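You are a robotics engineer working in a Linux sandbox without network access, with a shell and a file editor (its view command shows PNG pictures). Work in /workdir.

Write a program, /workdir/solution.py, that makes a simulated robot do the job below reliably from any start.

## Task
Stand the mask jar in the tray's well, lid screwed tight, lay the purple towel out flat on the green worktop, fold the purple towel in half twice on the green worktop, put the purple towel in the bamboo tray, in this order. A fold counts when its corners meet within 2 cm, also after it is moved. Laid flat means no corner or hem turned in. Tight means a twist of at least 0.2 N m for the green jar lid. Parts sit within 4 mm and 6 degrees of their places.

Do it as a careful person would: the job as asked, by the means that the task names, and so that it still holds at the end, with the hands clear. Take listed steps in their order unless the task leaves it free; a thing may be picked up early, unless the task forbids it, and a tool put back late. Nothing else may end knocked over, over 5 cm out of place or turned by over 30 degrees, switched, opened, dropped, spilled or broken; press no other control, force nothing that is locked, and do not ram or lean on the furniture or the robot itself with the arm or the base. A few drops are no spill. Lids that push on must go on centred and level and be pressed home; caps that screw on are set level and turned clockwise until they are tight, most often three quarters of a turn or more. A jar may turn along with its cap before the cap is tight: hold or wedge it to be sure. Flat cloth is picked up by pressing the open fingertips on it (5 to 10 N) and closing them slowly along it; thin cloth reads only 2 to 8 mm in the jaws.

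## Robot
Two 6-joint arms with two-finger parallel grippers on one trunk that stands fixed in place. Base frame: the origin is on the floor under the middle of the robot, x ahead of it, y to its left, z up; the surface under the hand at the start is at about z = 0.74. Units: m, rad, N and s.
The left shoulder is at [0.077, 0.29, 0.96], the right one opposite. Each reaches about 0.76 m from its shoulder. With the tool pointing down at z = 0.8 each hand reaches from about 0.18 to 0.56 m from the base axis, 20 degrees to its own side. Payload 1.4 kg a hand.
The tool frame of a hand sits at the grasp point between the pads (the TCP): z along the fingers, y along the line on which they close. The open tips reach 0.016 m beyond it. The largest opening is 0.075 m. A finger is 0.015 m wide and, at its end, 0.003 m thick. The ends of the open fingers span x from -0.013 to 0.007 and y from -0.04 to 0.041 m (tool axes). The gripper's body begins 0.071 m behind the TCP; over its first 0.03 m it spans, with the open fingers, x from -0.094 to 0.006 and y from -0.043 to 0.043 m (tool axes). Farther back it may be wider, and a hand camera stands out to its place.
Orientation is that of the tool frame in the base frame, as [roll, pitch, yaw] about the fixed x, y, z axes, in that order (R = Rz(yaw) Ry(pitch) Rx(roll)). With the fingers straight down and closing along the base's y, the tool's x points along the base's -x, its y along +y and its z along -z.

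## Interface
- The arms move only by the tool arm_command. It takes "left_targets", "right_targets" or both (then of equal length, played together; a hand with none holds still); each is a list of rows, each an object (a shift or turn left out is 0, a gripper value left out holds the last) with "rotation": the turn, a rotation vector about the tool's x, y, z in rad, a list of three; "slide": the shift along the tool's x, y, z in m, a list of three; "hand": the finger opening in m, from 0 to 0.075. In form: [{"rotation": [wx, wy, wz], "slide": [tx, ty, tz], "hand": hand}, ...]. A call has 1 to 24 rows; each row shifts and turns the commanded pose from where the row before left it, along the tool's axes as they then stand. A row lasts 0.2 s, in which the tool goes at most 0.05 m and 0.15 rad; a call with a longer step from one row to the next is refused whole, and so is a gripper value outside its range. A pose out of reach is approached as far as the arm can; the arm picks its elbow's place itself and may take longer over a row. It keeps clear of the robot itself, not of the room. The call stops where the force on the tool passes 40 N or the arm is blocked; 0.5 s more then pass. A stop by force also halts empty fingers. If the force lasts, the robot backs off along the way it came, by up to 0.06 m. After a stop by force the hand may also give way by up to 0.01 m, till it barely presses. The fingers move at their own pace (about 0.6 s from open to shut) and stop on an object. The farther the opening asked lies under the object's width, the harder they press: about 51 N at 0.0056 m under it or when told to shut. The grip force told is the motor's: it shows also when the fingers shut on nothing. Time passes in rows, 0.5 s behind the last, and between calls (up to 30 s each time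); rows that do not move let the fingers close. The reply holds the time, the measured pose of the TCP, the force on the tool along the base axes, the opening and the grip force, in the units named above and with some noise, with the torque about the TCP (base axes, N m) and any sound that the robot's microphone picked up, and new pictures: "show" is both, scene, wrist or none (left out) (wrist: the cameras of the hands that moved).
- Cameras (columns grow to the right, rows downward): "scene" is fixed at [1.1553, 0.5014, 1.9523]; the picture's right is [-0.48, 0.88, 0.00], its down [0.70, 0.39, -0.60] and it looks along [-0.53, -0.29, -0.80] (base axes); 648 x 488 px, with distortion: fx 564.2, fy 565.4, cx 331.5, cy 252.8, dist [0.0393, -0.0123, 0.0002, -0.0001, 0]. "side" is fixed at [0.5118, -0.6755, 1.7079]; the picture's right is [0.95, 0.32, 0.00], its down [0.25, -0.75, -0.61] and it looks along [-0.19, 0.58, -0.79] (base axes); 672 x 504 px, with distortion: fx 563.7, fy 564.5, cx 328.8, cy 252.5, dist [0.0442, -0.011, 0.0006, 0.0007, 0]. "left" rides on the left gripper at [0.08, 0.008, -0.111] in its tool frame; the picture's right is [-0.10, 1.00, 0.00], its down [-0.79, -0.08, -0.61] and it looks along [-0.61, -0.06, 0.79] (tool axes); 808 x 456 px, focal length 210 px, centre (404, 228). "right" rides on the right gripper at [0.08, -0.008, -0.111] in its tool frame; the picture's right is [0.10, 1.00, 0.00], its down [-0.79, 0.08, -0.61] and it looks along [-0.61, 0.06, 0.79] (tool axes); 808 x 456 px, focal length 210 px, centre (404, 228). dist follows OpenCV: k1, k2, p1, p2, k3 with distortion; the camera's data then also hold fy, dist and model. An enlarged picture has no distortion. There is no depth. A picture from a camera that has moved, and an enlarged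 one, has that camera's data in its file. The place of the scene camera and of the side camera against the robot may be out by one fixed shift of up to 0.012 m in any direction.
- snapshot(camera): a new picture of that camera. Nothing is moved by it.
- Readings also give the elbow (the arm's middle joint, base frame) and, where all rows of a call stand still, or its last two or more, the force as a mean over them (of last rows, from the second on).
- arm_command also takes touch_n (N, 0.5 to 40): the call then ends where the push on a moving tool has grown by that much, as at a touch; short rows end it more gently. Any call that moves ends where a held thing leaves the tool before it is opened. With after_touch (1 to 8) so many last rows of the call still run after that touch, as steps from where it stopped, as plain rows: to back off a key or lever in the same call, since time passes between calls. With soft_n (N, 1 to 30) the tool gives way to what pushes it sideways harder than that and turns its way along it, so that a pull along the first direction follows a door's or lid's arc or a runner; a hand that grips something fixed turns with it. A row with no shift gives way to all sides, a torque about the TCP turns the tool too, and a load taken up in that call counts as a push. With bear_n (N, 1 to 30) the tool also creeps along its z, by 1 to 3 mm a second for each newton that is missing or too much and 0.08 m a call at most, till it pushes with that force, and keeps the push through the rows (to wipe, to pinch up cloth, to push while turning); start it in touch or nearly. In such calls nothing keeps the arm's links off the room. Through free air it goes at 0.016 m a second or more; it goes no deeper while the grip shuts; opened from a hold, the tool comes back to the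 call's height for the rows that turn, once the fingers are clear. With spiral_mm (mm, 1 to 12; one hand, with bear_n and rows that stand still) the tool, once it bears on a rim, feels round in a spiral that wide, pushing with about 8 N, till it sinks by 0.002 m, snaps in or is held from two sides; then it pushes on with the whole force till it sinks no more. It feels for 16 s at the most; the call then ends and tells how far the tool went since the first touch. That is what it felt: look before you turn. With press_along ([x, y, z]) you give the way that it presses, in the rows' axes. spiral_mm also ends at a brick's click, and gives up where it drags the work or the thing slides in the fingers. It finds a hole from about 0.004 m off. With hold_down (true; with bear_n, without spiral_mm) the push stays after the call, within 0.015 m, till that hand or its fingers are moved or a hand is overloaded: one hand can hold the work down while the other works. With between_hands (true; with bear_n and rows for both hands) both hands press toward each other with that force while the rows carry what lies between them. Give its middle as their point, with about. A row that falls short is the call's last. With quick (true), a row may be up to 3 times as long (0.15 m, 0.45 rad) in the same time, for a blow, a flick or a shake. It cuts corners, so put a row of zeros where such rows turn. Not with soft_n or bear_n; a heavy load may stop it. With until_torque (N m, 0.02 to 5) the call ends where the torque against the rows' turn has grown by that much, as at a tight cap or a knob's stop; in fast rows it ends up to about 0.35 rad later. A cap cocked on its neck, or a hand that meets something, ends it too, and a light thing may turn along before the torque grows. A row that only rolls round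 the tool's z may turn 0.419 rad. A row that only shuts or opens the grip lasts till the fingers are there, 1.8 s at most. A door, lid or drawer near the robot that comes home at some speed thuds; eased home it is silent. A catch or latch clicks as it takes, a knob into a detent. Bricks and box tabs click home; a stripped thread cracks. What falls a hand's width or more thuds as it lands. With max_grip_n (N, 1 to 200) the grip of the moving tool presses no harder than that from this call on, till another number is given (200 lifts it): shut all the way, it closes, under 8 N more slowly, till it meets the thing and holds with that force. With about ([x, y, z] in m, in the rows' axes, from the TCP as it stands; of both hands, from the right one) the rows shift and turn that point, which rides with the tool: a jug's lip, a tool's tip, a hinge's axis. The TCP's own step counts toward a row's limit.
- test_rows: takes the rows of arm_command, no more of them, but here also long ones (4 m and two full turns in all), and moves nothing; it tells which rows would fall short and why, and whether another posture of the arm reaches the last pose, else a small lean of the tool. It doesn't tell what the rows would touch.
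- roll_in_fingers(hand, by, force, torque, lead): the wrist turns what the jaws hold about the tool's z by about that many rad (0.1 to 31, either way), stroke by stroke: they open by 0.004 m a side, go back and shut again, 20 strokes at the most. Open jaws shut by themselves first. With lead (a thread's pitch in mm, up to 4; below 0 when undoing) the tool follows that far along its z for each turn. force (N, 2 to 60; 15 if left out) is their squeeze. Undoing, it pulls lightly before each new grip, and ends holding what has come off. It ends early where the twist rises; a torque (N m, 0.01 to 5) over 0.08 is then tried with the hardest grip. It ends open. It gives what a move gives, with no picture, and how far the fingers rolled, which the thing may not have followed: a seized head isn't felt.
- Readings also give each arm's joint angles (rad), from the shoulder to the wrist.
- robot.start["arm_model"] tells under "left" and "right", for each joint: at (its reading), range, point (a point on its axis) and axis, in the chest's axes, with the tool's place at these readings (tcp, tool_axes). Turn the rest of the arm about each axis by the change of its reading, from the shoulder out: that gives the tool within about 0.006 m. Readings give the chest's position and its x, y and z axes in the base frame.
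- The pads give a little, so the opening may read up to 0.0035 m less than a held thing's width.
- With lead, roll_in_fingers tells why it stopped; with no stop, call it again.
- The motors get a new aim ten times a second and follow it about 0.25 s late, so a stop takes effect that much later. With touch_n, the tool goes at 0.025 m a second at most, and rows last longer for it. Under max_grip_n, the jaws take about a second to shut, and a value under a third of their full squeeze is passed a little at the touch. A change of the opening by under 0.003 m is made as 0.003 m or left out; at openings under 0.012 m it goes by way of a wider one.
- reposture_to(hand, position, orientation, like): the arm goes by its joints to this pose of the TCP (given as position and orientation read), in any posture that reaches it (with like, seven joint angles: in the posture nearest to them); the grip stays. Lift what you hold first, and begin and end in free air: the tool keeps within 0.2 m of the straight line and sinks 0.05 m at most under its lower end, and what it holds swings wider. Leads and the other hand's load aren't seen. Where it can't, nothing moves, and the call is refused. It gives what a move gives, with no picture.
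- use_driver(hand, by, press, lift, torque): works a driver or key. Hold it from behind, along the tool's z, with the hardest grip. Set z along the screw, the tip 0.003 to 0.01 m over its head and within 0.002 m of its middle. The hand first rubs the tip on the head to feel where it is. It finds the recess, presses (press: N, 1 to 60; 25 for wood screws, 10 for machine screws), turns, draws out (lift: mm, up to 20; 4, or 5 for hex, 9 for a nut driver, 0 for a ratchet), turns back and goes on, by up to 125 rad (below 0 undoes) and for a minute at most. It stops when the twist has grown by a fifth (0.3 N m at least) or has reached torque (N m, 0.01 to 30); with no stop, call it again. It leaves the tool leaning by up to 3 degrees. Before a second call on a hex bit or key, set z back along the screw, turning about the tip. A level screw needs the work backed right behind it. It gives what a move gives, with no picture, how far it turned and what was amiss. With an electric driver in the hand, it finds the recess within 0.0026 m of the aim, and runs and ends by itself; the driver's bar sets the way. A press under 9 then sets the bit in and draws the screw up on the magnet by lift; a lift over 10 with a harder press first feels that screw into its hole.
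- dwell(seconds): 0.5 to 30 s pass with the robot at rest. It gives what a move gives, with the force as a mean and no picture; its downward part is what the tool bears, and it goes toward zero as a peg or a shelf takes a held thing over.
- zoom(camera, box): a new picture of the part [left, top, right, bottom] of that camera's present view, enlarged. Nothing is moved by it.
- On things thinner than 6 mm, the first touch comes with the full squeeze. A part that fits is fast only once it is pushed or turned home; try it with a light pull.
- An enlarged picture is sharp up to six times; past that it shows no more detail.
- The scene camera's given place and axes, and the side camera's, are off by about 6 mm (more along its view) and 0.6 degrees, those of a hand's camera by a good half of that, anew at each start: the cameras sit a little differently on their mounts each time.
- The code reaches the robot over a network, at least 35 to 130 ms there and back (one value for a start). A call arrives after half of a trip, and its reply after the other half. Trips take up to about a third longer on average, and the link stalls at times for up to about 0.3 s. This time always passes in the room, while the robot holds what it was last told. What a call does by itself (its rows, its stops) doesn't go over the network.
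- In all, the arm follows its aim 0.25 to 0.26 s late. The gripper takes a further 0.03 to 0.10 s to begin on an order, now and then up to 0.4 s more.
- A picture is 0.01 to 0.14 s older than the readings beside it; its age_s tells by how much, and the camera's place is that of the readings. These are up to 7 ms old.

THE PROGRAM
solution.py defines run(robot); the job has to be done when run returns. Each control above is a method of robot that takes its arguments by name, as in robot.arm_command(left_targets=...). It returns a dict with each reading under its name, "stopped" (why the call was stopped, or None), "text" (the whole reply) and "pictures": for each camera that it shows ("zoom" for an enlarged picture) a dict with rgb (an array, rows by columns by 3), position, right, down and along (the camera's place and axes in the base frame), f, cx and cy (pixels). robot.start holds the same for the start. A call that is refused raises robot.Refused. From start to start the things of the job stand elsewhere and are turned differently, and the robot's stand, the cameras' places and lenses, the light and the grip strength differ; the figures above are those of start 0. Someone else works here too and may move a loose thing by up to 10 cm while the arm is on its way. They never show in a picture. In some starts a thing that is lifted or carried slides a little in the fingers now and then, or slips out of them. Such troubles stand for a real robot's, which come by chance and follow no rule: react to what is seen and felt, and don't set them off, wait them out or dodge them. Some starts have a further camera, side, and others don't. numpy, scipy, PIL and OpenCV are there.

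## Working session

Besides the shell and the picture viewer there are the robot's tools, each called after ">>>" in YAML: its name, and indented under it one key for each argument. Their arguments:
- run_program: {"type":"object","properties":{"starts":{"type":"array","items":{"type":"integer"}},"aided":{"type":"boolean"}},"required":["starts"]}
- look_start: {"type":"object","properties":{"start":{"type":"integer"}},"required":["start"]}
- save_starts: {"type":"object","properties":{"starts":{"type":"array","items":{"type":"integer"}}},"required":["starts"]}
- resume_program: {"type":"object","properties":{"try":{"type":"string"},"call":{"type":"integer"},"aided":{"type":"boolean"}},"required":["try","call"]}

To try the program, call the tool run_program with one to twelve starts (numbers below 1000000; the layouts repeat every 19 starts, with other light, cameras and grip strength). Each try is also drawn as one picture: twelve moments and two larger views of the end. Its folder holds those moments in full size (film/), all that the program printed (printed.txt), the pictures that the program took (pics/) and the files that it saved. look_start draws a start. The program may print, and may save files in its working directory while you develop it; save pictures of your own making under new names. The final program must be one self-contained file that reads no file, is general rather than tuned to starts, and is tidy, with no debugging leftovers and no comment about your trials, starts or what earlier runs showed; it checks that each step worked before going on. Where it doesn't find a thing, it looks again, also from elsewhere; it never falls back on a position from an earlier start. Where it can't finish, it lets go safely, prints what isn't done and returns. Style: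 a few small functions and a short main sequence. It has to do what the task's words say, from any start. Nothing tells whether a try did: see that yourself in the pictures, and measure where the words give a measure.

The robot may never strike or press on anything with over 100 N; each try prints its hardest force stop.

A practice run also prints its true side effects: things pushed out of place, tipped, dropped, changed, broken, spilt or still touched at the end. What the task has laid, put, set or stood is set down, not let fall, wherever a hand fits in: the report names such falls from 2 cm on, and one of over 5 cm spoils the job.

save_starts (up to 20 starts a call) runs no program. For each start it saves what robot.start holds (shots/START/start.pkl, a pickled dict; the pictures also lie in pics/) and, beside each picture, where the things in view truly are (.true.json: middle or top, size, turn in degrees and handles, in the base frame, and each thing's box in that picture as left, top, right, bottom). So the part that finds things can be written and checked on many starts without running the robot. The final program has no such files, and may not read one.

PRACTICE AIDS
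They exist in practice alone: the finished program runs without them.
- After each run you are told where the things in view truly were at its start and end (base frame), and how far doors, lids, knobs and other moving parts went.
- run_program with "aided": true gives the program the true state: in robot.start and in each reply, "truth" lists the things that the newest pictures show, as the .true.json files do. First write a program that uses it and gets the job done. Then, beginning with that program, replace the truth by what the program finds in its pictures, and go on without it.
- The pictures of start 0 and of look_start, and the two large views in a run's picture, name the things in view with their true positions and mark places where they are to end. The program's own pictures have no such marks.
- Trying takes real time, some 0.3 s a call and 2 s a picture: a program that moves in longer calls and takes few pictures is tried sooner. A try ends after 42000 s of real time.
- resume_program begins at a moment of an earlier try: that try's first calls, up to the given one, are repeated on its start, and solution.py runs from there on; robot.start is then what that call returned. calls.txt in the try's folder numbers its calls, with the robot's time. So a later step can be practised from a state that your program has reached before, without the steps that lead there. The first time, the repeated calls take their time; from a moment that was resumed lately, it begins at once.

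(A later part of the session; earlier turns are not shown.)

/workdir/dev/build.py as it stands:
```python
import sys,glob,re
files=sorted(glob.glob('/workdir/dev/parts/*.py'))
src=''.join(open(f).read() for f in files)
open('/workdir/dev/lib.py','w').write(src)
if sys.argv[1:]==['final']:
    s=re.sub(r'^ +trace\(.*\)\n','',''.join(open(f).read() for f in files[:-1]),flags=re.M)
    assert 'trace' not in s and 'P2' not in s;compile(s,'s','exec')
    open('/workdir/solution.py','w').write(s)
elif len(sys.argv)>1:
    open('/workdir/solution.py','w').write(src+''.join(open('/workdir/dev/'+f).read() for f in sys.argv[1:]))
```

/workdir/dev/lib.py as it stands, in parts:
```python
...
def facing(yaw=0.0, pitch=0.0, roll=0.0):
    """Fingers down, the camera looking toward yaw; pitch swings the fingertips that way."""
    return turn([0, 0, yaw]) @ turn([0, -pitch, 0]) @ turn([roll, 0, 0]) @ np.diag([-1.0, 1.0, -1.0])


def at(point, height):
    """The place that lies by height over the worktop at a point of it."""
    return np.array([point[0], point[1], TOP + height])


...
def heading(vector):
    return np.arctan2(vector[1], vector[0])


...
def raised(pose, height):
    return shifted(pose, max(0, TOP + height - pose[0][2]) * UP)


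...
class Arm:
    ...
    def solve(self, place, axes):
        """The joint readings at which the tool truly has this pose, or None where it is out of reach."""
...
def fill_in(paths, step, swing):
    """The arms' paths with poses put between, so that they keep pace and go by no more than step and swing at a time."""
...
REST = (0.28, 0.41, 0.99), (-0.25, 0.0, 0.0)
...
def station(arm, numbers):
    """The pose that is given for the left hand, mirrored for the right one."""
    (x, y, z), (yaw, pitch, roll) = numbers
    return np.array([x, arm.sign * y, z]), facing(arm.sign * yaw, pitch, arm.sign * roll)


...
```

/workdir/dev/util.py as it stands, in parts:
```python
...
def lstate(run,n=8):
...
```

>>> run_program:
  starts: [328,329,330,331,332,333,334,335]
  aided: true

```text
start 328: the program ran to its end; ended at 1245 s after 738 calls; force stops 0; side effects: none; picture: runs/133_start328/film.png
truly, at the start (base frame, m): mask jar middle [0.366, 0.229, 0.764], turned 138.0 degrees; green jar lid middle [0.389, 0.393, 0.747], turned 128.0 degrees; purple towel middle [0.415, 0.008, 0.766], its own corners [[0.326, -0.039, 0.743], [0.478, -0.104, 0.743], [0.521, 0.068, 0.743], [0.326, -0.022, 0.785]], 24% lying open; green worktop top [0.435, -0.012, 0.74], turned -90.0 degrees; tray top [0.301, -0.348, 0.745], turned -90.0 degrees; bamboo tray middle [0.337, -0.348, 0.753], turned -90.0 degrees; tester wipe middle [0.404, 0.517, 0.804], its own corners [[0.373, 0.55, 0.803], [0.375, 0.49, 0.803], [0.435, 0.484, 0.803], [0.433, 0.544, 0.803]], 100% lying open
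truly, at the end (base frame, m): mask jar middle [0.471, -0.348, 0.769], turned 56.0 degrees; green jar lid middle [0.471, -0.348, 0.79], turned 130.0 degrees; purple towel middle [0.308, -0.324, 0.758], its own corners [[0.204, -0.26, 0.764], [0.198, -0.262, 0.759], [0.203, -0.268, 0.754], [0.212, -0.26, 0.748]], 26% lying open; green worktop top [0.435, -0.012, 0.74], turned -90.0 degrees; tray top [0.301, -0.347, 0.745], turned -90.0 degrees; compact lid middle [0.305, 0.57, 0.814], turned to -0.0 degrees (shut 0.0, open 115.0); blush compact middle [0.305, 0.57, 0.805], turned -90.0 degrees; tester wipe middle [0.404, 0.517, 0.804], its own corners [[0.373, 0.55, 0.803], [0.375, 0.49, 0.803], [0.435, 0.484, 0.803], [0.433, 0.544, 0.803]], 100% lying open; bamboo tray middle [0.337, -0.347, 0.753], turned -90.0 degrees; stray mascara middle [0.395, 0.63, 0.86], turned 0.0 degrees; pink scent flask middle [0.275, -0.633, 0.774], turned -85.0 degrees; tester brush middle [0.338, 0.687, 0.808], turned 86.0 degrees; atomiser pump middle [0.425, -0.653, 0.782], turned -90.0 degrees; purple scent flask middle [0.291, -0.703, 0.774], turned -87.0 degrees; glass cloth middle [0.538, 0.588, 0.803], its own corners [[0.459, 0.66, 0.804], [0.467, 0.512, 0.803], [0.614, 0.517, 0.803], [0.606, 0.665, 0.803]], 100% lying open; tester brush middle [0.338, 0.727, 0.808], turned 86.0 degrees
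truly, parts that move: compact lid turns from 0 (shut) to 115 (open) degrees: -0 at the start, -0 to -0 on the way, -0 at the end
Trying again: the fingers missed the towel
Trying again: the fingers missed the towel
The corners don't meet closely enough: the towel is folded anew.
Trying again: a hand was stopped over the towel

start 329: the program ran to its end; ended at 1018 s after 570 calls; force stops 0; side effects: none; picture: runs/133_start329/film.png
truly, at the start (base frame, m): mask jar middle [0.444, 0.321, 0.764], turned 47.0 degrees; green jar lid middle [0.365, 0.188, 0.747], turned 69.0 degrees; purple towel middle [0.416, 0.055, 0.765], its own corners [[0.322, 0.017, 0.743], [0.462, -0.07, 0.743], [0.534, 0.103, 0.743], [0.313, 0.085, 0.762]], 26% lying open; green worktop top [0.435, -0.012, 0.74], turned -90.0 degrees; tray top [0.301, -0.348, 0.745], turned -90.0 degrees; compact lid middle [0.305, 0.57, 0.814], turned to -0.0 degrees (shut 0.0, open 115.0); blush compact middle [0.305, 0.57, 0.805], turned -90.0 degrees; tester wipe middle [0.404, 0.517, 0.804], its own corners [[0.373, 0.55, 0.803], [0.375, 0.49, 0.803], [0.435, 0.484, 0.803], [0.433, 0.544, 0.803]], 100% lying open; stray mascara middle [0.395, 0.63, 0.86], turned 0.0 degrees; tester brush middle [0.338, 0.687, 0.808], turned 86.0 degrees; bamboo tray middle [0.337, -0.348, 0.753], turned -90.0 degrees; tester brush middle [0.338, 0.727, 0.808], turned 86.0 degrees; glass cloth middle [0.538, 0.588, 0.803], its own corners [[0.459, 0.66, 0.804], [0.467, 0.512, 0.803], [0.614, 0.517, 0.803], [0.606, 0.665, 0.803]], 100% lying open
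truly, at the end (base frame, m): mask jar middle [0.469, -0.348, 0.769], turned -66.0 degrees; green jar lid middle [0.469, -0.348, 0.791], turned 106.0 degrees; purple towel middle [0.305, -0.324, 0.758], its own corners [[0.201, -0.26, 0.759], [0.212, -0.253, 0.775], [0.213, -0.26, 0.748], [0.209, -0.26, 0.753]], 25% lying open; green worktop top [0.435, -0.012, 0.74], turned -90.0 degrees; tray top [0.301, -0.347, 0.745], turned -90.0 degrees; compact lid middle [0.305, 0.57, 0.814], turned to -0.0 degrees (shut 0.0, open 115.0); tester wipe middle [0.404, 0.517, 0.804], its own corners [[0.373, 0.55, 0.803], [0.375, 0.49, 0.803], [0.435, 0.484, 0.803], [0.433, 0.544, 0.803]], 100% lying open; blush compact middle [0.305, 0.57, 0.805], turned -90.0 degrees; bamboo tray middle [0.337, -0.347, 0.753], turned -90.0 degrees; stray mascara middle [0.395, 0.63, 0.86], turned 0.0 degrees; pink scent flask middle [0.275, -0.633, 0.774], turned -85.0 degrees; atomiser pump middle [0.425, -0.653, 0.782], turned -90.0 degrees; tester brush middle [0.338, 0.687, 0.808], turned 86.0 degrees; glass cloth middle [0.538, 0.588, 0.803], its own corners [[0.459, 0.66, 0.804], [0.467, 0.512, 0.803], [0.614, 0.517, 0.803], [0.606, 0.665, 0.803]], 100% lying open; purple scent flask middle [0.291, -0.703, 0.774], turned -87.0 degrees; tester brush middle [0.338, 0.727, 0.808], turned 86.0 degrees
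truly, parts that move: compact lid turns from 0 (shut) to 115 (open) degrees: -0 at the start, -0 to -0 on the way, -0 at the end
The fold is not true: the towel is spread out again.
Trying again: the fingers missed the towel
Trying again: a hand was stopped over the towel

start 330: the program ran to its end; ended at 1652 s after 921 calls; force stops 0; side effects: none; picture: runs/133_start330/film.png
truly, at the start (base frame, m): mask jar middle [0.315, 0.23, 0.764], turned 95.0 degrees; green jar lid middle [0.519, 0.296, 0.747], turned -33.0 degrees; purple towel middle [0.552, 0.049, 0.764], its own corners [[0.462, 0.003, 0.743], [0.617, -0.064, 0.743], [0.69, 0.079, 0.754], [0.458, 0.025, 0.762]], 26% lying open; green worktop top [0.535, -0.012, 0.74], turned -90.0 degrees; tray top [0.401, -0.348, 0.745], turned -90.0 degrees; compact lid middle [0.405, 0.57, 0.814], turned to -0.0 degrees (shut 0.0, open 115.0); blush compact middle [0.405, 0.57, 0.805], turned -90.0 degrees; tester wipe middle [0.504, 0.517, 0.804], its own corners [[0.473, 0.55, 0.803], [0.475, 0.49, 0.803], [0.535, 0.484, 0.803], [0.533, 0.544, 0.803]], 100% lying open; stray mascara middle [0.495, 0.63, 0.86], turned 0.0 degrees; tester brush middle [0.438, 0.687, 0.808], turned 86.0 degrees; bamboo tray middle [0.437, -0.348, 0.753], turned -90.0 degrees; tester brush middle [0.438, 0.727, 0.808], turned 86.0 degrees; glass cloth middle [0.638, 0.588, 0.803], its own corners [[0.559, 0.66, 0.804], [0.567, 0.512, 0.803], [0.714, 0.517, 0.803], [0.706, 0.665, 0.803]], 100% lying open
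truly, at the end (base frame, m): mask jar middle [0.57, -0.347, 0.769], turned -44.0 degrees; green jar lid middle [0.57, -0.347, 0.791], turned -64.0 degrees; purple towel middle [0.41, -0.324, 0.757], its own corners [[0.315, -0.26, 0.748], [0.313, -0.26, 0.753], [0.306, -0.26, 0.764], [0.319, -0.253, 0.77]], 25% lying open; green worktop top [0.535, -0.012, 0.74], turned -90.0 degrees; tray top [0.401, -0.348, 0.745], turned -90.0 degrees; compact lid middle [0.405, 0.57, 0.814], turned to -0.0 degrees (shut 0.0, open 115.0); blush compact middle [0.405, 0.57, 0.805], turned -90.0 degrees; bamboo tray middle [0.437, -0.348, 0.753], turned -90.0 degrees; tester wipe middle [0.504, 0.517, 0.804], its own corners [[0.473, 0.55, 0.803], [0.475, 0.49, 0.803], [0.535, 0.484, 0.803], [0.533, 0.544, 0.803]], 100% lying open; pink scent flask middle [0.375, -0.633, 0.774], turned -85.0 degrees; stray mascara middle [0.495, 0.63, 0.86], turned 0.0 degrees; tester brush middle [0.438, 0.687, 0.808], turned 86.0 degrees; purple scent flask middle [0.391, -0.703, 0.774], turned -87.0 degrees; atomiser pump middle [0.525, -0.653, 0.782], turned -90.0 degrees; tester brush middle [0.438, 0.727, 0.808], turned 86.0 degrees; atomiser pump middle [0.525, -0.703, 0.782], turned -90.0 degrees
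truly, parts that move: compact lid turns from 0 (shut) to 115 (open) degrees: -0 at the start, -0 to -0 on the way, -0 at the end
The fold is not true: the towel is spread out again.
The corners don't meet closely enough: the towel is folded anew.
Trying again: the towel was lost on the way
Trying again: a hand was stopped on its way
Trying again: the towel was not found
The corners don't meet closely enough: the towel is folded anew.
Trying again: a hand was stopped on its way

start 331: the program ran to its end; ended at 943 s after 542 calls; force stops 0; side effects: none; picture: runs/133_start331/film.png
truly, at the start (base frame, m): mask jar middle [0.354, 0.429, 0.764], turned 153.0 degrees; green jar lid middle [0.437, 0.304, 0.747], turned 157.0 degrees; purple towel middle [0.411, 0.114, 0.766], its own corners [[0.325, 0.094, 0.743], [0.444, -0.008, 0.743], [0.517, 0.142, 0.748], [0.324, 0.095, 0.792]], 24% lying open; green worktop top [0.485, 0.038, 0.74], turned -90.0 degrees; tray top [0.351, -0.298, 0.745], turned -90.0 degrees; bamboo tray middle [0.387, -0.298, 0.753], turned -90.0 degrees
truly, at the end (base frame, m): mask jar middle [0.521, -0.298, 0.769], turned -43.0 degrees; green jar lid middle [0.521, -0.298, 0.791], turned 160.0 degrees; purple towel middle [0.354, -0.276, 0.758], its own corners [[0.254, -0.213, 0.754], [0.253, -0.21, 0.748], [0.256, -0.21, 0.769], [0.252, -0.21, 0.759]], 25% lying open; green worktop top [0.485, 0.038, 0.74], turned -90.0 degrees; tray top [0.351, -0.298, 0.745], turned -90.0 degrees; compact lid middle [0.355, 0.62, 0.814], turned to -0.0 degrees (shut 0.0, open 115.0); pink scent flask middle [0.325, -0.583, 0.774], turned -85.0 degrees; bamboo tray middle [0.387, -0.298, 0.753], turned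 -90.0 degrees; blush compact middle [0.355, 0.62, 0.805], turned -90.0 degrees; tester wipe middle [0.454, 0.567, 0.804], its own corners [[0.423, 0.6, 0.803], [0.425, 0.54, 0.803], [0.485, 0.534, 0.803], [0.483, 0.594, 0.803]], 100% lying open; purple scent flask middle [0.341, -0.653, 0.774], turned -87.0 degrees; atomiser pump middle [0.475, -0.603, 0.782], turned -90.0 degrees; stray mascara middle [0.445, 0.68, 0.86], turned 0.0 degrees; atomiser pump middle [0.475, -0.653, 0.782], turned -90.0 degrees; pump holder middle [0.475, -0.653, 0.769], turned -90.0 degrees; teal scent flask middle [0.333, -0.722, 0.774], turned -97.0 degrees
truly, parts that move: compact lid turns from 0 (shut) to 115 (open) degrees: -0 at the start, -0 to -0 on the way, -0 at the end
Trying again: the lid isn't where it was seen
The corners don't meet closely enough: the towel is folded anew.
Trying again: the towel was lost on the way

start 332: the program ran to its end; ended at 789 s after 484 calls; force stops 0; side effects: none; picture: runs/133_start332/film.png
truly, at the start (base frame, m): mask jar middle [0.371, 0.307, 0.764], turned 146.0 degrees; green jar lid middle [0.294, 0.088, 0.747], turned -149.0 degrees; purple towel middle [0.428, 0.023, 0.763], its own corners [[0.337, -0.041, 0.743], [0.503, -0.078, 0.743], [0.504, 0.11, 0.756], [0.35, -0.041, 0.781]], 26% lying open; green worktop top [0.485, -0.062, 0.74], turned -90.0 degrees; tray top [0.351, -0.397, 0.745], turned -90.0 degrees; bamboo tray middle [0.387, -0.397, 0.753], turned -90.0 degrees
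truly, at the end (base frame, m): mask jar middle [0.52, -0.398, 0.769], turned 100.0 degrees; green jar lid middle [0.52, -0.398, 0.79], turned -53.0 degrees; purple towel middle [0.361, 0.004, 0.748], its own corners [[0.468, -0.14, 0.743], [0.302, -0.236, 0.743], [0.497, 0.149, 0.743], [0.308, 0.243, 0.743]], 55% lying open; green worktop top [0.485, -0.062, 0.74], turned -90.0 degrees; tray top [0.351, -0.398, 0.745], turned -90.0 degrees; bamboo tray middle [0.387, -0.398, 0.753], turned -90.0 degrees; pink scent flask middle [0.325, -0.683, 0.774], turned -85.0 degrees; atomiser pump middle [0.475, -0.703, 0.782], turned -90.0 degrees; purple scent flask middle [0.341, -0.753, 0.774], turned -87.0 degrees; atomiser pump middle [0.475, -0.753, 0.782], turned -90.0 degrees; pump holder middle [0.475, -0.753, 0.769], turned -90.0 degrees
truly, parts that move: compact lid turns from 0 (shut) to 115 (open) degrees: -0 at the start, -0 to -0 on the way, -0 at the end
lded anew.
Trying again: the towel was not found
Trying again: the left hand can't reach [ 0.3 -0.1  0.8]
Trying again: the left hand can't reach [ 0.3 -0.1  0.8]
Trying again: the left hand can't reach [ 0.3 -0.1  0.8]
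Trying again: the left hand can't reach [ 0.3 -0.1  0.8]
Trying again: the left hand can't reach [ 0.3 -0.1  0.8]
Trying again: the left hand can't reach [ 0.3 -0.1  0.8]
Trying again: the left hand can't reach [ 0.3 -0.1  0.8]
Trying again: the left hand can't reach [ 0.3 -0.1  0.8]
Trying again: the left hand can't reach [ 0.3 -0.1  0.8]
Trying again: the left hand can't reach [ 0.3 -0.1  0.8]
Trying again: the left hand can't reach [ 0.3 -0.1  0.8]
Trying again: the left hand can't reach [ 0.3 -0.1  0.8]
Trying again: the left hand can't reach [ 0.3 -0.1  0.8]
Trying again: the left hand can't reach [ 0.3 -0.1  0.8]
Trying again: the left hand can't reach [ 0.3 -0.1  0.8]
Trying again: the left hand can't reach [ 0.3 -0.1  0.8]
Trying again: the left hand can't reach [ 0.3 -0.1  0.8]
Trying again: the left hand can't reach [ 0.3 -0.1  0.8]
Trying again: the left hand can't reach [ 0.3 -0.1  0.8]
Trying again: the left hand can't reach [ 0.3 -0.1  0.8]
Trying again: the left hand can't reach [ 0.3 -0.1  0.8]
Trying again: the left hand can't reach [ 0.3 -0.1  0.8]
Trying again: the left hand can't reach [ 0.3 -0.1  0.8]
Trying again: the left hand can't reach [ 0.3 -0.1  0.8]
Trying again: the left hand can't reach [ 0.3 -0.1  0.8]
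Trying again: the left hand can't reach [ 0.3 -0.1  0.8]
Trying again: the left hand can't reach [ 0.3 -0.1  0.8]
Trying again: the left hand can't reach [ 0.3 -0.1  0.8]
Trying again: the left hand can't reach [ 0.3 -0.1  0.8]
Trying again: the left hand can't reach [ 0.3 -0.1  0.8]
Trying again: the left hand can't reach [ 0.3 -0.1  0.8]
Trying again: the left hand can't reach [ 0.3 -0.1  0.8]
Trying again: the left hand can't reach [ 0.3 -0.1  0.8]
Trying again: the left hand can't reach [ 0.3 -0.1  0.8]
Trying again: the left hand can't reach [ 0.3 -0.1  0.8]
Trying again: the left hand can't reach [ 0.3 -0.1  0.8]
Trying again: the left hand can't reach [ 0.3 -0.1  0.8]
Trying again: the left hand can't reach [ 0.3 -0.1  0.8]
Trying again: the left hand can't reach [ 0.3 -0.1  0.8]
Trying again: the left hand can't reach [ 0.3 -0.1  0.8]
Trying again: the left hand can't reach [ 0.3 -0.1  0.8]
Trying again: the left hand can't reach [ 0.3 -0.1  0.8]
Trying again: the left hand can't reach [ 0.3 -0.1  0.8]

start 333: the program ran to its end; ended at 936 s after 543 calls; force stops 0; side effects: none; picture: runs/133_start333/film.png
truly, at the start (base frame, m): mask jar middle [0.444, 0.243, 0.764], turned 123.0 degrees; green jar lid middle [0.353, 0.292, 0.747], turned 148.0 degrees; purple towel middle [0.441, 0.039, 0.766], its own corners [[0.352, 0.016, 0.743], [0.477, -0.083, 0.743], [0.558, 0.067, 0.755], [0.346, 0.032, 0.777]], 25% lying open; green worktop top [0.535, -0.012, 0.74], turned -90.0 degrees; tray top [0.401, -0.348, 0.745], turned -90.0 degrees; compact lid middle [0.405, 0.57, 0.814], turned to -0.0 degrees (shut 0.0, open 115.0); blush compact middle [0.405, 0.57, 0.805], turned -90.0 degrees; tester wipe middle [0.504,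 0.517, 0.804], its own corners [[0.473, 0.55, 0.803], [0.475, 0.49, 0.803], [0.535, 0.484, 0.803], [0.533, 0.544, 0.803]], 100% lying open; stray mascara middle [0.495, 0.63, 0.86], turned 0.0 degrees; tester brush middle [0.438, 0.687, 0.808], turned 86.0 degrees; bamboo tray middle [0.437, -0.348, 0.753], turned -90.0 degrees; tester brush middle [0.438, 0.727, 0.808], turned 86.0 degrees
truly, at the end (base frame, m): mask jar middle [0.573, -0.35, 0.769], turned 6.0 degrees; green jar lid middle [0.573, -0.35, 0.791], turned 156.0 degrees; purple towel middle [0.41, -0.327, 0.757], its own corners [[0.299, -0.273, 0.753], [0.307, -0.262, 0.748], [0.309, -0.275, 0.768], [0.301, -0.269, 0.758]], 26% lying open; green worktop top [0.535, -0.012, 0.74], turned -90.0 degrees; tray top [0.403, -0.349, 0.745], turned -90.0 degrees; compact lid middle [0.405, 0.57, 0.814], turned to -0.0 degrees (shut 0.0, open 115.0); blush compact middle [0.405, 0.57, 0.805], turned -90.0 degrees; bamboo tray middle [0.439, -0.35, 0.753], turned -90.0 degrees; tester wipe middle [0.504, 0.517, 0.804], its own corners [[0.473, 0.55, 0.803], [0.475, 0.49, 0.803], [0.535, 0.484, 0.803], [0.533, 0.544, 0.803]], 100% lying open; pink scent flask middle [0.375, -0.633, 0.774], turned -85.0 degrees; stray mascara middle [0.495, 0.63, 0.86], turned 0.0 degrees; tester brush middle [0.438, 0.687, 0.808], turned 86.0 degrees; purple scent flask middle [0.391, -0.703, 0.774], turned -87.0 degrees; atomiser pump middle [0.525, -0.653, 0.782], turned -90.0 degrees; tester brush middle [0.438, 0.727, 0.808], turned 86.0 degrees; atomiser pump middle [0.525, -0.703, 0.782], turned -90.0 degrees
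truly, parts that move: compact lid turns from 0 (shut) to 115 (open) degrees: -0 at the start, -0 to -0 on the way, -0 at the end; shaker cup turns from 0 (shut) to 360 (open) degrees: -0 at the start, -0 to -0 on the way, -0 at the end

start 334: the program ran to its end; ended at 1675 s after 865 calls; force stops 0; side effects: none; picture: runs/133_start334/film.png
truly, at the start (base frame, m): mask jar middle [0.498, 0.17, 0.764], turned 72.0 degrees; green jar lid middle [0.252, 0.165, 0.747], turned -137.0 degrees; purple towel middle [0.394, 0.081, 0.764], its own corners [[0.312, 0.024, 0.743], [0.472, -0.017, 0.743], [0.531, 0.095, 0.743], [0.301, 0.04, 0.759]], 26% lying open; green worktop top [0.435, -0.062, 0.74], turned -90.0 degrees; tray top [0.301, -0.397, 0.745], turned -90.0 degrees; compact lid middle [0.305, 0.52, 0.814], turned to -0.0 degrees (shut 0.0, open 115.0); blush compact middle [0.305, 0.52, 0.805], turned -90.0 degrees; tester wipe middle [0.404, 0.467, 0.804], its own corners [[0.373, 0.5, 0.803], [0.375, 0.44, 0.803], [0.435, 0.434, 0.803], [0.433, 0.494, 0.803]], 100% lying open; stray mascara middle [0.395, 0.58, 0.86], turned 0.0 degrees; tester brush middle [0.338, 0.637, 0.808], turned 86.0 degrees; bamboo tray middle [0.337, -0.397, 0.753], turned -90.0 degrees; tester brush middle [0.338, 0.677, 0.808], turned 86.0 degrees; glass cloth middle [0.538, 0.538, 0.803], its own corners [[0.459, 0.61, 0.804], [0.467, 0.462, 0.803], [0.614, 0.467, 0.803], [0.606, 0.615, 0.803]], 100% lying open
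truly, at the end (base frame, m): mask jar middle [0.471, -0.397, 0.769], turned -86.0 degrees; green jar lid middle [0.471, -0.397, 0.791], turned -92.0 degrees; purple towel middle [0.308, -0.375, 0.757], its own corners [[0.21, -0.31, 0.767], [0.2, -0.312, 0.763], [0.2, -0.318, 0.753], [0.206, -0.31, 0.749]], 26% lying open; green worktop top [0.435, -0.062, 0.74], turned -90.0 degrees; tray top [0.301, -0.398, 0.745], turned -90.0 degrees; compact lid middle [0.305, 0.52, 0.814], turned to -0.0 degrees (shut 0.0, open 115.0); blush compact middle [0.305, 0.52, 0.805], turned -90.0 degrees; tester wipe middle [0.404, 0.467, 0.804], its own corners [[0.373, 0.5, 0.803], [0.375, 0.44, 0.803], [0.435, 0.434, 0.803], [0.433, 0.494, 0.803]], 100% lying open; stray mascara middle [0.395, 0.58, 0.86], turned 0.0 degrees; bamboo tray middle [0.337, -0.398, 0.753], turned -90.0 degrees; tester brush middle [0.338, 0.637, 0.808], turned 86.0 degrees; tester brush middle [0.338, 0.677, 0.808], turned 86.0 degrees; glass cloth middle [0.538, 0.538, 0.803], its own corners [[0.459, 0.61, 0.804], [0.467, 0.462, 0.803], [0.614, 0.467, 0.803], [0.606, 0.615, 0.803]], 100% lying open; pink scent flask middle [0.275, -0.683, 0.774], turned -85.0 degrees; atomiser pump middle [0.425, -0.703, 0.782], turned -90.0 degrees; purple scent flask middle [0.291, -0.753, 0.774], turned -87.0 degrees
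truly, parts that move: compact lid turns from 0 (shut) to 115 (open) degrees: -0 at the start, -0 to -0 on the way, -0 at the end; shaker cup turns from 0 (shut) to 360 (open) degrees: -0 at the start, -0 to -0 on the way, -0 at the end
Trying again: the fingers missed the towel
Trying again: a hand was stopped on its way
Trying again: the fingers missed the towel
The corners don't meet closely enough: the towel is folded anew.

start 335: the program ran to its end; ended at 946 s after 601 calls; force stops 1, the hardest at 40 N; side effects: none; picture: runs/133_start335/film.png
truly, at the start (base frame, m): mask jar middle [0.484, 0.354, 0.764], turned 58.0 degrees; green jar lid middle [0.19, 0.397, 0.747], turned -4.0 degrees; purple towel middle [0.372, 0.141, 0.764], its own corners [[0.296, 0.06, 0.743], [0.467, 0.053, 0.743], [0.499, 0.21, 0.747], [0.288, 0.091, 0.762]], 26% lying open; green worktop top [0.435, 0.038, 0.74], turned -90.0 degrees; tray top [0.301, -0.298, 0.745], turned -90.0 degrees; bamboo tray middle [0.337, -0.298, 0.753], turned -90.0 degrees; tester wipe middle [0.404, 0.567, 0.804], its own corners [[0.373, 0.6, 0.803], [0.375, 0.54, 0.803], [0.435, 0.534, 0.803], [0.433, 0.594, 0.803]], 100% lying open; compact lid middle [0.305, 0.62, 0.814], turned to -0.0 degrees (shut 0.0, open 115.0); blush compact middle [0.305, 0.62, 0.805], turned -90.0 degrees; stray mascara middle [0.395, 0.68, 0.86], turned 0.0 degrees
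truly, at the end (base frame, m): mask jar middle [0.471, -0.298, 0.769], turned -74.0 degrees; green jar lid middle [0.471, -0.298, 0.791], turned -14.0 degrees; purple towel middle [0.303, -0.278, 0.758], its own corners [[0.199, -0.217, 0.768], [0.199, -0.222, 0.759], [0.201, -0.223, 0.754], [0.202, -0.21, 0.749]], 25% lying open; green worktop top [0.435, 0.038, 0.74], turned -90.0 degrees; tray top [0.301, -0.298, 0.745], turned -90.0 degrees; tester wipe middle [0.404, 0.567, 0.804], its own corners [[0.373, 0.6, 0.803], [0.375, 0.54, 0.803], [0.435, 0.534, 0.803], [0.433, 0.594, 0.803]], 100% lying open; bamboo tray middle [0.337, -0.298, 0.753], turned -90.0 degrees; compact lid middle [0.305, 0.62, 0.814], turned to -0.0 degrees (shut 0.0, open 115.0); blush compact middle [0.305, 0.62, 0.805], turned -90.0 degrees; pink scent flask middle [0.275, -0.583, 0.774], turned -85.0 degrees; atomiser pump middle [0.425, -0.603, 0.782], turned -90.0 degrees; stray mascara middle [0.395, 0.68, 0.86], turned 0.0 degrees; purple scent flask middle [0.291, -0.653, 0.774], turned -87.0 degrees; atomiser pump middle [0.425, -0.653, 0.782], turned -90.0 degrees; pump holder middle [0.425, -0.653, 0.769], turned -90.0 degrees; atomiser pump middle [0.425, -0.703, 0.782], turned -90.0 degrees
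truly, parts that move: compact lid turns from 0 (shut) to 115 (open) degrees: -0 at the start, -0 to -0 on the way, -0 at the end
Trying again: the left hand met something
The corners don't meet closely enough: the towel is folded anew.
```

```bash
cd /workdir/dev; python3 build.py final; grep -c "trace\|truth" ../solution.py; grep -h " strip " ../runs/133_start*/dev.txt | cut -c1-90; python3 lay4.py 133; grep -n -m3 "can't reach" ../runs/133_start332/dev.txt; n=$(grep -n -m1 "can't reach" ../runs/133_start332/dev.txt | cut -d: -f1); sed -n "$((n-22)),$((n+3))p" ../runs/133_start332/dev.txt | cut -c1-250; sed -n '/^def rest(/,/^def look(/p' parts/*.py | head -50
```

```text
0
235 strip [ 8. 14.] 16.0 true [ 7. 13. 10.] 14.8
495 strip [13. 16.] 20.8 true [11. 15.  9.] 18.6
656 strip [2. 1.] 2.0 true [ 2. 11. 12.] 11.2
253 strip [12. 23.] 25.7 true [11. 22.  4.] 24.6
487 strip [10. 16.] 18.9 true [ 9. 15. 12.] 17.5
282 strip [12. 19.] 22.5 true [11. 17. 10.] 20.2
367 strip [ 8. 15.] 17.4 true [ 5. 13. 16.] 13.9
644 strip [1. 0.] 1.4 true [ 2. 12. 19.] 12.2
838 strip [ 7. 11.] 12.8 true [ 5. 10.  5.] 11.2
247 strip [ 9. 11.] 14.2 true [ 5.  8. 11.] 9.4
459 strip [ 9. 16.] 18.1 true [ 7. 14. 15.] 15.7
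315 strip [11. 15.] 19.2 true [ 9. 13. 13.] 15.8
274 strip [ 7. 14.] 15.8 true [ 6. 13.  9.] 14.3
461 strip [11. 12.] 15.9 true [ 8. 11. 15.] 13.6
608 strip [10. 14.] 17.1 true [ 8. 12. 16.] 14.4
782 strip [ 6. 10.] 11.9 true [5. 9. 7.] 10.3
348 strip [ 7. 12.] 14.0 true [ 5. 12. 12.] 13.0
518 strip [2. 1.] 2.1 true [ 5. 20. 12.] 20.6
328 280 0 m  8  8 2.1 | ( -2,  6)( -8,  2)( -2, -1)  8 | ( -2,  0)(-10, -1)(  3,  7) 15 | ( -2,  1)( -9,  0)(  5,  2) 14 314  [-8. -2.] 8 13.5 [ 8 14 20 30]
328 540 1 m 23 23 5.5 | ( -8,  1)(-23,  1)(-20, -6) 23    
328 701 2 m 10  9 1.2 | ( -6,  4)( -9,  5)( -5,  4) 10 | ( -8,-13)(-14, -7)(-10, -4) 15 | ( -9, -8)(-14, -2)( -8,  0) 14 735  [-7. -4.] 7 5.0 [ 8 14 19 24]
329 532 1 m 11 10 3.0 | ( -5,  9)(-10,  4)( -6,  1) 10 | ( -4,  1)(-12,  0)( -2,  5) 12 | ( -4,  0)(-12,  0)( -1,  7) 13 566  [-14. -10.] 17 10.5 [ 8 13 19 35]
330 412 1 m 33 23 7.1 | ( -3,  3)( -2,  7)( 13, -4) 18    
330 689 2 m 24 21 1.9 | ( -1,  4)( -1,  4)( 22, -4) 24    
330 883 3 m 11 10 2.1 | ( -2,  8)( -7,  2)(  3,  4) 10 | ( -2,  0)(-10, -2)(  4,  3) 14 | ( -2,  0)( -9,  0)(  4,  7) 14 917  [-17. -10.] 20 13.0 [ 8 13 24 30]
331 292 0 m 17 15 1.2 | ( -9,  8)(-15,  7)( -8,  9) 16    
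331 504 1 m  8  4 1.4 | (  2,  4)(  4,  4)(  3, -3)  7 | (  2, -7)(  1, -3)(  1, -1)  7 | (  1, -3)( -1,  0)(  3,  0)  4 538  [-3. -2.] 4 2.0 [ 8 14 19 29]
332 360 0 m 15 14 1.6 | ( -3,  8)( -7,  1)(  3, -4) 13    
333 319 0 m 12 12 0.9 | ( -2,  6)( -2,  8)(  7,  3) 10 | ( -3,  0)( -5,  5)(  9, 11) 16 | ( -4,  0)( -5,  2)(  8,  3) 13 353  [-3. -1.] 3 14.0 [ 8 14 20 25]
333 506 1 m 11 10 2.0 | ( -3,  7)(  0, 12)(  8,  4) 12 | ( -7,-14)( -5,-10)(  2,-16) 16 | ( -7,-11)( -5, -7)(  3,-13) 13 540  [-8. -8.] 11 9.0 [ 8 13 18 28]
334 653 0 m 21 20 6.6 | ( -3,  2)(-17,  1)(-14, -2) 17    
334 827 1 m 18  5 5.9 | (  3,  6)(  5, 10)( 15,  7) 16 | ( -7, -9)( -7, -4)(  2, -1) 12 | ( -6, -8)( -6, -2)(  4,  0) 12 861  [-8. -3.] 9 9.0 [ 9 13 23 27]
335 393 0 m 14 12 5.4 | ( -1,  5)(-14,  2)( -1, -5) 14    
335 563 1 m  3  2 1.1 | (  1, -1)( -1, -2)(  1,  0)  2 | (  1,-19)( -2,-19)( -3,-15) 19 | ( -1,-13)( -3,-12)( -3, -7) 13 597  [-4. -5.] 6 0.0 [ 9 14 19 28]
139:441 FAILED the left hand can't reach [ 0.3 -0.1  0.8]
140:442 FAILED the left hand can't reach [ 0.3 -0.1  0.8]
141:443 FAILED the left hand can't reach [ 0.3 -0.1  0.8]
365 pinch r [463 -53 27] [0.0 0.01 -0.78] Fz 8.2 gap 3.9
367 shot [[496 -102 22] [361 -217 66] [470 -32 3] [476 -30 12]] open 0.27 top 86
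370 pinch l [473 -61 24] [0.2 -0.18 -0.79] Fz 6.8 gap 4.6
384 stretch 0.41 0.00967 0.0043 0.0036
391 shape 0.452 [[536 -13 21] [588 -223 24] [456 144 3] [592 221 3]] open 0.46 top 38
391 edge 0.21 -1.10 -1.00 -0.04389
391 grip [445.1 137.2] -0.75
394 pinch r [453 157 22] [0.9 -0.08 -0.26] Fz 7.6 gap 4.6
397 FAILED the towel was not found
408 shape 0.403 [[534 -51 34] [667 -203 25] [459 -203 3] [342 -59 3]] open 0.4 top 55
408 edge 0.22 0.78 -1.00 -0.14
408 grip [377.2 -76.8] 0.61
411 pinch l [380 -84 20] [0.0 -0.03 0.61] Fz 8.3 gap 4.4
415 shape 0.198 [[501 -49 25] [667 -200 27] [329 -70 3] [311 94 19]] open 0.46 top 51
415 grip [ 630.2 -188. ] 1.55
418 pinch r [646 -181 22] [0.4 0.54 1.0] Fz 7.9 gap 5.9
422 pinch r [650 -183 22] [0.42 0.53 1.0] Fz 7.6 gap 4.1
426 stretch 0.40 0.008421 0.0043 0.0034
434 shape 0.551 [[451 -144 3] [284 -239 3] [481 145 3] [292 240 3]] open 0.55 top 32
434 edge 0.19 2.09 -1.00 -0.01259
434 grip [ 293.  -201.4] 2.41
  ! 437 arm_command ["left hand out of reach, approached as far as the arm can: row 2 (row 2: the arm would meet the robot's body; short by 0.008 m and 0.0 rad)"]
441 FAILED the left hand can't reach [ 0.3 -0.1  0.8]
442 FAILED the left hand can't reach [ 0.3 -0.1  0.8]
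443 FAILED the left hand can't reach [ 0.3 -0.1  0.8]
444 FAILED the left hand can't reach [ 0.3 -0.1  0.8]
def rest(body, arms=None):
    """Takes the hands out of the way, the higher one first."""
    for arm in sorted(arms or body.arms, key=lambda arm: -arm.pose[0][2]):
        body.travel({arm: station(arm, REST)})


def scan(body, stations):
    """Looks round with both hands, which end at rest; keeps the views."""
    body.views = []
    for one in stations:
        body.travel({arm: station(arm, one) for arm in body.arms}, rest=2, hand=OPEN, show="wrist")
        body.views += [View(body.reply["pictures"][arm.side], arm) for arm in body.arms]
    return body.views


def survey(body):
    """The first look round, by which the hands are calibrated."""
    views = scan(body, SURVEY + [REST])
    for arm in body.arms:
        arm.colour = worktop_colour([view for view in views if view.arm is arm])
    body.worktop = calibrate(body.arms, views)
    body.tray = Tray(body)
    return views


def look_round(body):
    """Looks anew where everything is; a tray that is covered is taken to be where it last showed."""
    scan(body, (SURVEY[2:] if body.searching else [SURVEY[1], SURVEY[3]]) + [REST])
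    body.searching = False
    with suppress(Failed):
        body.tray = Tray(body)


def look(body, arm, points=None):
```

View /workdir/runs/133_start332/film.png

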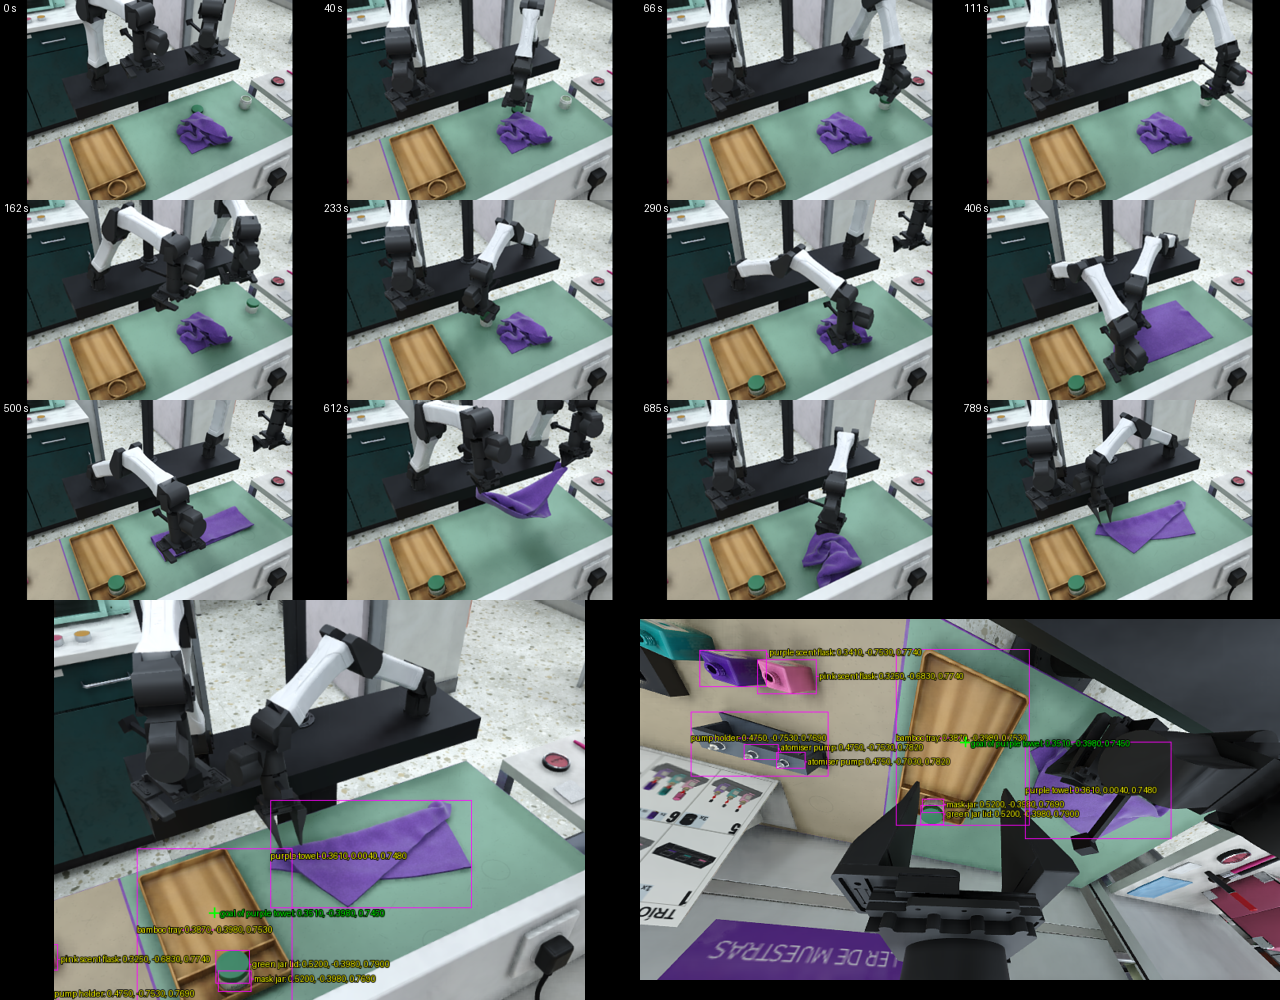

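```bash
cd /workdir/dev; grep -n -B1 -A8 "^SURVEY\|^def station" parts/*.py | cut -c1-190 | head -30; grep -n "def begin" -A32 harness.py | cut -c1-220; cat bench.py | head -30 | cut -c1-220; ls ../runs/133_start332/state_4[34]*; python3 - <<'E'
import json,glob,numpy as np
js=sorted(glob.glob('/workdir/runs/133_start332/film/*'));print(js[-6:])
E
```

```text
parts/b_vision.py-146-
parts/b_vision.py:147:SURVEY = [((0.28, 0.28, 0.98), (0.0, 0.0, 0.0)), ((0.38, 0.15, 0.96), (-0.4, 0.0, 0.0)),
parts/b_vision.py-148-          ((0.46, 0.24, 0.92), (-0.9, 0.0, 0.0)), ((0.47, 0.32, 0.97), (-0.1, 0.2, 0.0)),
parts/b_vision.py-149-          ((0.38, 0.33, 0.95), (0.7, 0.0, 0.0)), ((0.36, 0.22, 0.93), (0.3, 0.35, 0.2)),
parts/b_vision.py-150-          ((0.30, 0.16, 0.93), (-0.1, 0.0, -0.25)), ((0.36, 0.25, 1.0), (-0.3, 0.0, 0.0))]
parts/b_vision.py-151-REST = (0.28, 0.41, 0.99), (-0.25, 0.0, 0.0)
parts/b_vision.py-152-FINGERTIPS = np.array([[0.0042, -0.0395, 0.016], [0.0045, 0.0391, 0.016]])   # as the camera sees the open fingers' ends
parts/b_vision.py-153-ERROR_SIZES = np.r_[[0.007] * 3, [0.05] * 3, [0.015] * 3, [0.01] * 2, [0.005] * 3, [0.005] * 3]
parts/b_vision.py-154-PLAY = np.r_[[0.0015] * 3, [0.0004] * 3]
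parts/b_vision.py-155-
--
parts/b_vision.py-301-
parts/b_vision.py:302:def station(arm, numbers):
parts/b_vision.py-303-    """The pose that is given for the left hand, mirrored for the right one."""
parts/b_vision.py-304-    (x, y, z), (yaw, pitch, roll) = numbers
parts/b_vision.py-305-    return np.array([x, arm.sign * y, z]), facing(arm.sign * yaw, pitch, arm.sign * roll)
parts/b_vision.py-306-
parts/b_vision.py-307-
parts/b_vision.py-308-def rest(body, arms=None):
parts/b_vision.py-309-    """Takes the hands out of the way, the higher one first."""
parts/b_vision.py-310-    for arm in sorted(arms or body.arms, key=lambda arm: -arm.pose[0][2]):
27:def begin(robot, state=None):
28-    r = Counting(robot)
29-    if state is None:
30-        b = Body(r); b.start0 = {k: v for k, v in robot.start.items() if k != 'pictures'}; b.views = survey(b)
31-        keep_all('views',b.views)
32-        T = r.truth; c = T.get('green worktop', {}).get('top'); w = b.worktop
33-        b.extra = {}
34-        if c:
35-            mid = np.array([w.far - .305 - .003, (w.left + w.right) / 2 + .001]); b.extra['gauge'] = (np.array(c[:2]), mid, w.numbers[0])
36-        save_state(b); return b
37-    st = pickle.load(open(state, 'rb')); b = Body.__new__(Body); b.robot = r; r.n = st['n']; r.truth = {**st['truth'], **r.truth}
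38-    b.left, b.right = b.arms = Arm.__new__(Arm), Arm.__new__(Arm)
39-    for a, d in zip(b.arms, st['arms']): a.__dict__.update(d)
40-    b.worktop = Worktop(st['top']); b.extra = st['extra']; b.start0 = st['model']; b.reply = robot.start
41-    if 'left_position' in robot.start: b.take(robot.start)
42-    b.troubled=False;b.tried=[(0,0)]
43-    b.__dict__.update(st.get('job') or dict(tight=b.extra.get('tight',True),tried=[],folds=0,closed=np.pi))
44-    if 'tray' in st: b.tray=Tray.__new__(Tray);b.tray.__dict__.update(st['tray'])
45-    return b
46-def mine(b, p):
47-    c, mid, yaw = b.extra['gauge']; p = np.array(p, float); out = p.copy()
48-    out[..., :2] = (p[..., :2] - c + mid) @ turn([0, 0, yaw])[:2, :2].T; return out
49-def true_of(b, name, key='centre'): return mine(b, b.robot.truth[name][key])
50-def keep(name, v):
51-    d = dict(rgb=v.rgb, focal=v.focal, centre=v.centre, place=v.place, axes=v.axes, colour=v.arm.colour, arm=v.arm.side if v.arm else None)
52-    pickle.dump(d, open(name + '.view', 'wb'))
53-def tell(b, arm, tag=''):
54-    r = b.reply; s = arm.side
55-    say(b.robot.n, tag, 't', r['t'], 'p', (arm.pose[0] - TOP * UP) * 1e3, 'F', r.get(s + '_mean force', r[s + '_wrist_force']), 'Tq', r[s + '_wrist_torque'], 'gap', r[s + '_finger_gap'], r[s + '_grip_force'], 'miss', 
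56-def box(c,r,h): return np.array([[c[0]+i*r,c[1]+j*r,TOP+k*h] for i in(-1,1) for j in(-1,1) for k in(0,1)])
57-def towel(b,tag=''):
58-    t=b.robot.truth['purple towel'];c=mine(b,t['own_corners'])
59-    say('   towel',tag,((c-TOP*UP)*1e3).round().astype(int).tolist(),'top',round(t['top_z']-TOP,3),'open',t['lies_open'],'sides',norm(c-np.roll(c,-1,0))*1e3,{k:v for k,v in t.items() if k not in('name','centre','corne
--
229:def begin(*a):
230-    if len(a)==1: a=(a[0],find_state(a[0]))
231-    b=_begin(*a);TR['b']=b
232-    for arm in b.arms: arm.__dict__.setdefault('lost',False);arm.__dict__.setdefault('load',None);arm.__dict__.setdefault('misses',0)
233-    return b
234-
235-def tr(b,tag):
236-    b.robot.snapshot(camera='left');T=b.robot.truth
237-    l,j=np.array(T['green jar lid']['centre']),np.array(T['mask jar']['centre'])
238-    say('   TRUE',tag,'lid-jar',(l-j)*1e3,'jar',j*1e3,'tilt',T['green jar lid']['tilt'],T['mask jar']['tilt'])
239-
240-def zshot(b,name,lo=(.15,-.25,0),hi=(.6,.3,.4),cam='scene'):
241-    p=b.start0.get('cams',{}).get(cam) if 0 else None
242-    if 'cam' not in TR: TR['cam']=b.robot.snapshot(camera=cam)['pictures'][cam]
243-    p=TR['cam'];X=np.array([[x,y,TOP+z] for x in(lo[0],hi[0]) for y in(lo[1],hi[1]) for z in(lo[2],hi[2])])-p['position']
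244-    u=np.c_[p['cx']+p['f']*(X@p['right'])/(X@p['along']),p['cy']+p['f']*(X@p['down'])/(X@p['along'])]
245-    H,W=p['rgb'].shape[:2];m=(u.min(0)+u.max(0))/2;h=min(1,max(np.ptp(u,axis=0)/[W,H]))*np.array([W,H])/2;m=np.clip(m,h,[W,H]-h)
246-    r=b.robot.zoom(camera=cam,box=[int(v) for v in(*(m-h),*(m+h))]);cv2.imwrite(name+'.png',r['pictures']['zoom']['rgb'][...,::-1]);say(b.robot.n,name,tw(b),'gaps %.1f %.1f'%(b.left.gap*1e3,b.right.gap*1e3))
247-_trace=trace
248-def trace(*a):
249-    try: _trace(*a)
250-    except Exception as e: say('TRACE ERROR',a[0],repr(e))
251-def fresh(b):
252-    b.robot.snapshot(camera='scene');return mine(b,b.robot.truth['purple towel']['own_corners'])
253-def pairs(b,tag):
254-    c=fresh(b);o=np.argsort(c[:,1]);I=lambda a:np.round(a*1e3).astype(int).tolist();out=[]
255-    top=TR.get('top',[0,3])
256-    for p in (o[:2],o[2:]):
257-        p=sorted(p,key=lambda k:k in top);out+=[I(c[p[1],:2]-c[p[0],:2]),'z',I(c[p,2]-TOP)]
258-    say(b.robot.n,tag,'top-bottom R/L',*out,'at',I(c[o[0],:2]),I(c[o[3],:2]))
259-def stack2(b,tag):
260-    c=fresh(b);t=b.robot.truth['purple towel'];u=heading(c[:,:2].mean(0)-mine(b,t['centre'])[:2])-.57
261-    u=np.round(u/(np.pi/2)+(.0))*np.pi/2 if abs(wrap(4*u))<1.2 else u
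def order(b):
    TR['ord']=np.argsort(fresh(b)[:,2])
def rel(b,tag,pic=False):
    c=fresh(b)[TR['ord']];t=b.tray;d=(c[:,:2]-t.hollow)@np.c_[t.along,t.left]-HOLLOW/2*[-1,1];f=lambda v:'(%3.0f,%3.0f)'%tuple(v*1e3)
    h=(tips_place(b.right)-t.hollow)@np.c_[t.along,t.left]-HOLLOW/2*[-1,1]
    say('%4d %-9s'%(b.robot.n,tag),'bot',f(d[0]),'|',*[f(e-d[0]) for e in d[1:]],'t-3',f(d[3]-d[2]),'z',np.round((c[:,2]-TOP)*1e3).astype(int).tolist(),spread(c),'hand',f(h),'F',b.right.reply['right_wrist_force'],'gap %.
    if pic: m=c.mean(0);zs(b,f'q{b.robot.n}',(m[0]-.03,m[1]-.16,0),(m[0]+.22,m[1]+.03,.09))
    return c
def zs(b,*a,**k):
    global say
    s=say;say=lambda *a:None
    try: zshot(b,*a,**k)
    finally: say=s
def run(robot):
    import traceback
    b=begin(robot);b.searching=False;b.views=[]
    try: exp(b)
    except Exception: say(traceback.format_exc())
def T(b,x,y): return b.tray.hollow+(x-HOLLOW[0]/2)*b.tray.along+(y+HOLLOW[1]/2)*b.tray.left
def stroke(b,start,shift,force,yaw=0.,opening=.01,n=3,layers=5,tag='s',lift=True):
    arm=b.right;axes=reaching(b,arm,[start,start+shift],yaw);say('   axes',np.round(axes[:,2],2).tolist())
    press_on(b,{arm:(start,axes)},opening,force,layers);rel(b,tag+' down');say('   h',(arm.pose[0][2]-TOP-TIP)*1e3)
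    for k in range(n):
        b.go(arm,pressing(arm,start+np.array(shift)*(k+1)/n,axes,force,layers),step=.01,rest=2);rel(b,f'{tag} {k+1}/{n}')
    if lift: b.go(arm,raised(arm.pose,.08));rel(b,tag+' up')
def top(b): return fresh(b)[TR['ord']][3,:2]
def corner_pic(b,name):
    p=T(b,.02,-.02);b.travel({b.right:(at([max(p[0]+.07,.28),p[1]],.11),facing())},hand=OPEN,rest=2)
    v=look(b,b.right,[at(p+.06*c,.02) for c in CORNERS]);cv2.imwrite(name+'.png',v.rgb[::-1,::-1,::-1]);keep(name,v)
    pickle.dump((b.tray.__dict__,fresh(b)[TR['ord']]),open(name+'.true','wb'))
../runs/133_start332/state_434.pkl
['/workdir/runs/133_start332/film/06_290s.png', '/workdir/runs/133_start332/film/07_406s.png', '/workdir/runs/133_start332/film/08_500s.png', '/workdir/runs/133_start332/film/09_612s.png', '/workdir/runs/133_start332/film/10_685s.png', '/workdir/runs/133_start332/film/11_789s.png']
```

```bash
cd /workdir/dev; cat > t_.py <<'E'
from util import *
from lib import *
import lib
np.set_printoptions(precision=2,suppress=True,linewidth=150)
b=lstate('133_start332',434);a=b.left
print(a.limits.T)
for yaw in (0.6,0.76,0.9,1.06,1.2):
  for z in (0.06,0.09,0.14):
    p=(at([.293,-.2],z),facing(yaw));j=a.solve(*p)
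    if j is None: print(yaw,z,None);continue
    path=fill_in({a:[p,raised(p,.14),station(a,REST)]},.035,.13)[a]
    bad=[(q[0],heading(q[1][:,1])-np.pi/2) for q in path if a.solve(*q) is None]
    print(yaw,z,j,len(bad),bad[:1])
E
python3 t_.py; sed -n 436,446p ../runs/133_start332/calls.txt
```

```text
[[-2.58 -1.54  0.03 -1.54  0.03 -2.06]
 [ 3.02  2.06  3.05  1.54  3.11  2.06]]
0.6 0.06 None
0.6 0.09 None
0.6 0.14 None
0.76 0.06 None
0.76 0.09 None
0.76 0.14 None
0.9 0.06 None
0.9 0.09 None
0.9 0.14 None
1.06 0.06 None
1.06 0.09 None
1.06 0.14 None
1.2 0.06 None
1.2 0.09 None
1.2 0.14 None
436 746.6 s arm_command
437 747.6 s arm_command
438 748.4 s arm_command
439 749.4 s arm_command
440 750.3 s arm_command
441 751.1 s arm_command
442 752.0 s arm_command
443 752.9 s arm_command
444 753.8 s arm_command
445 754.7 s arm_command
446 755.6 s arm_command
```

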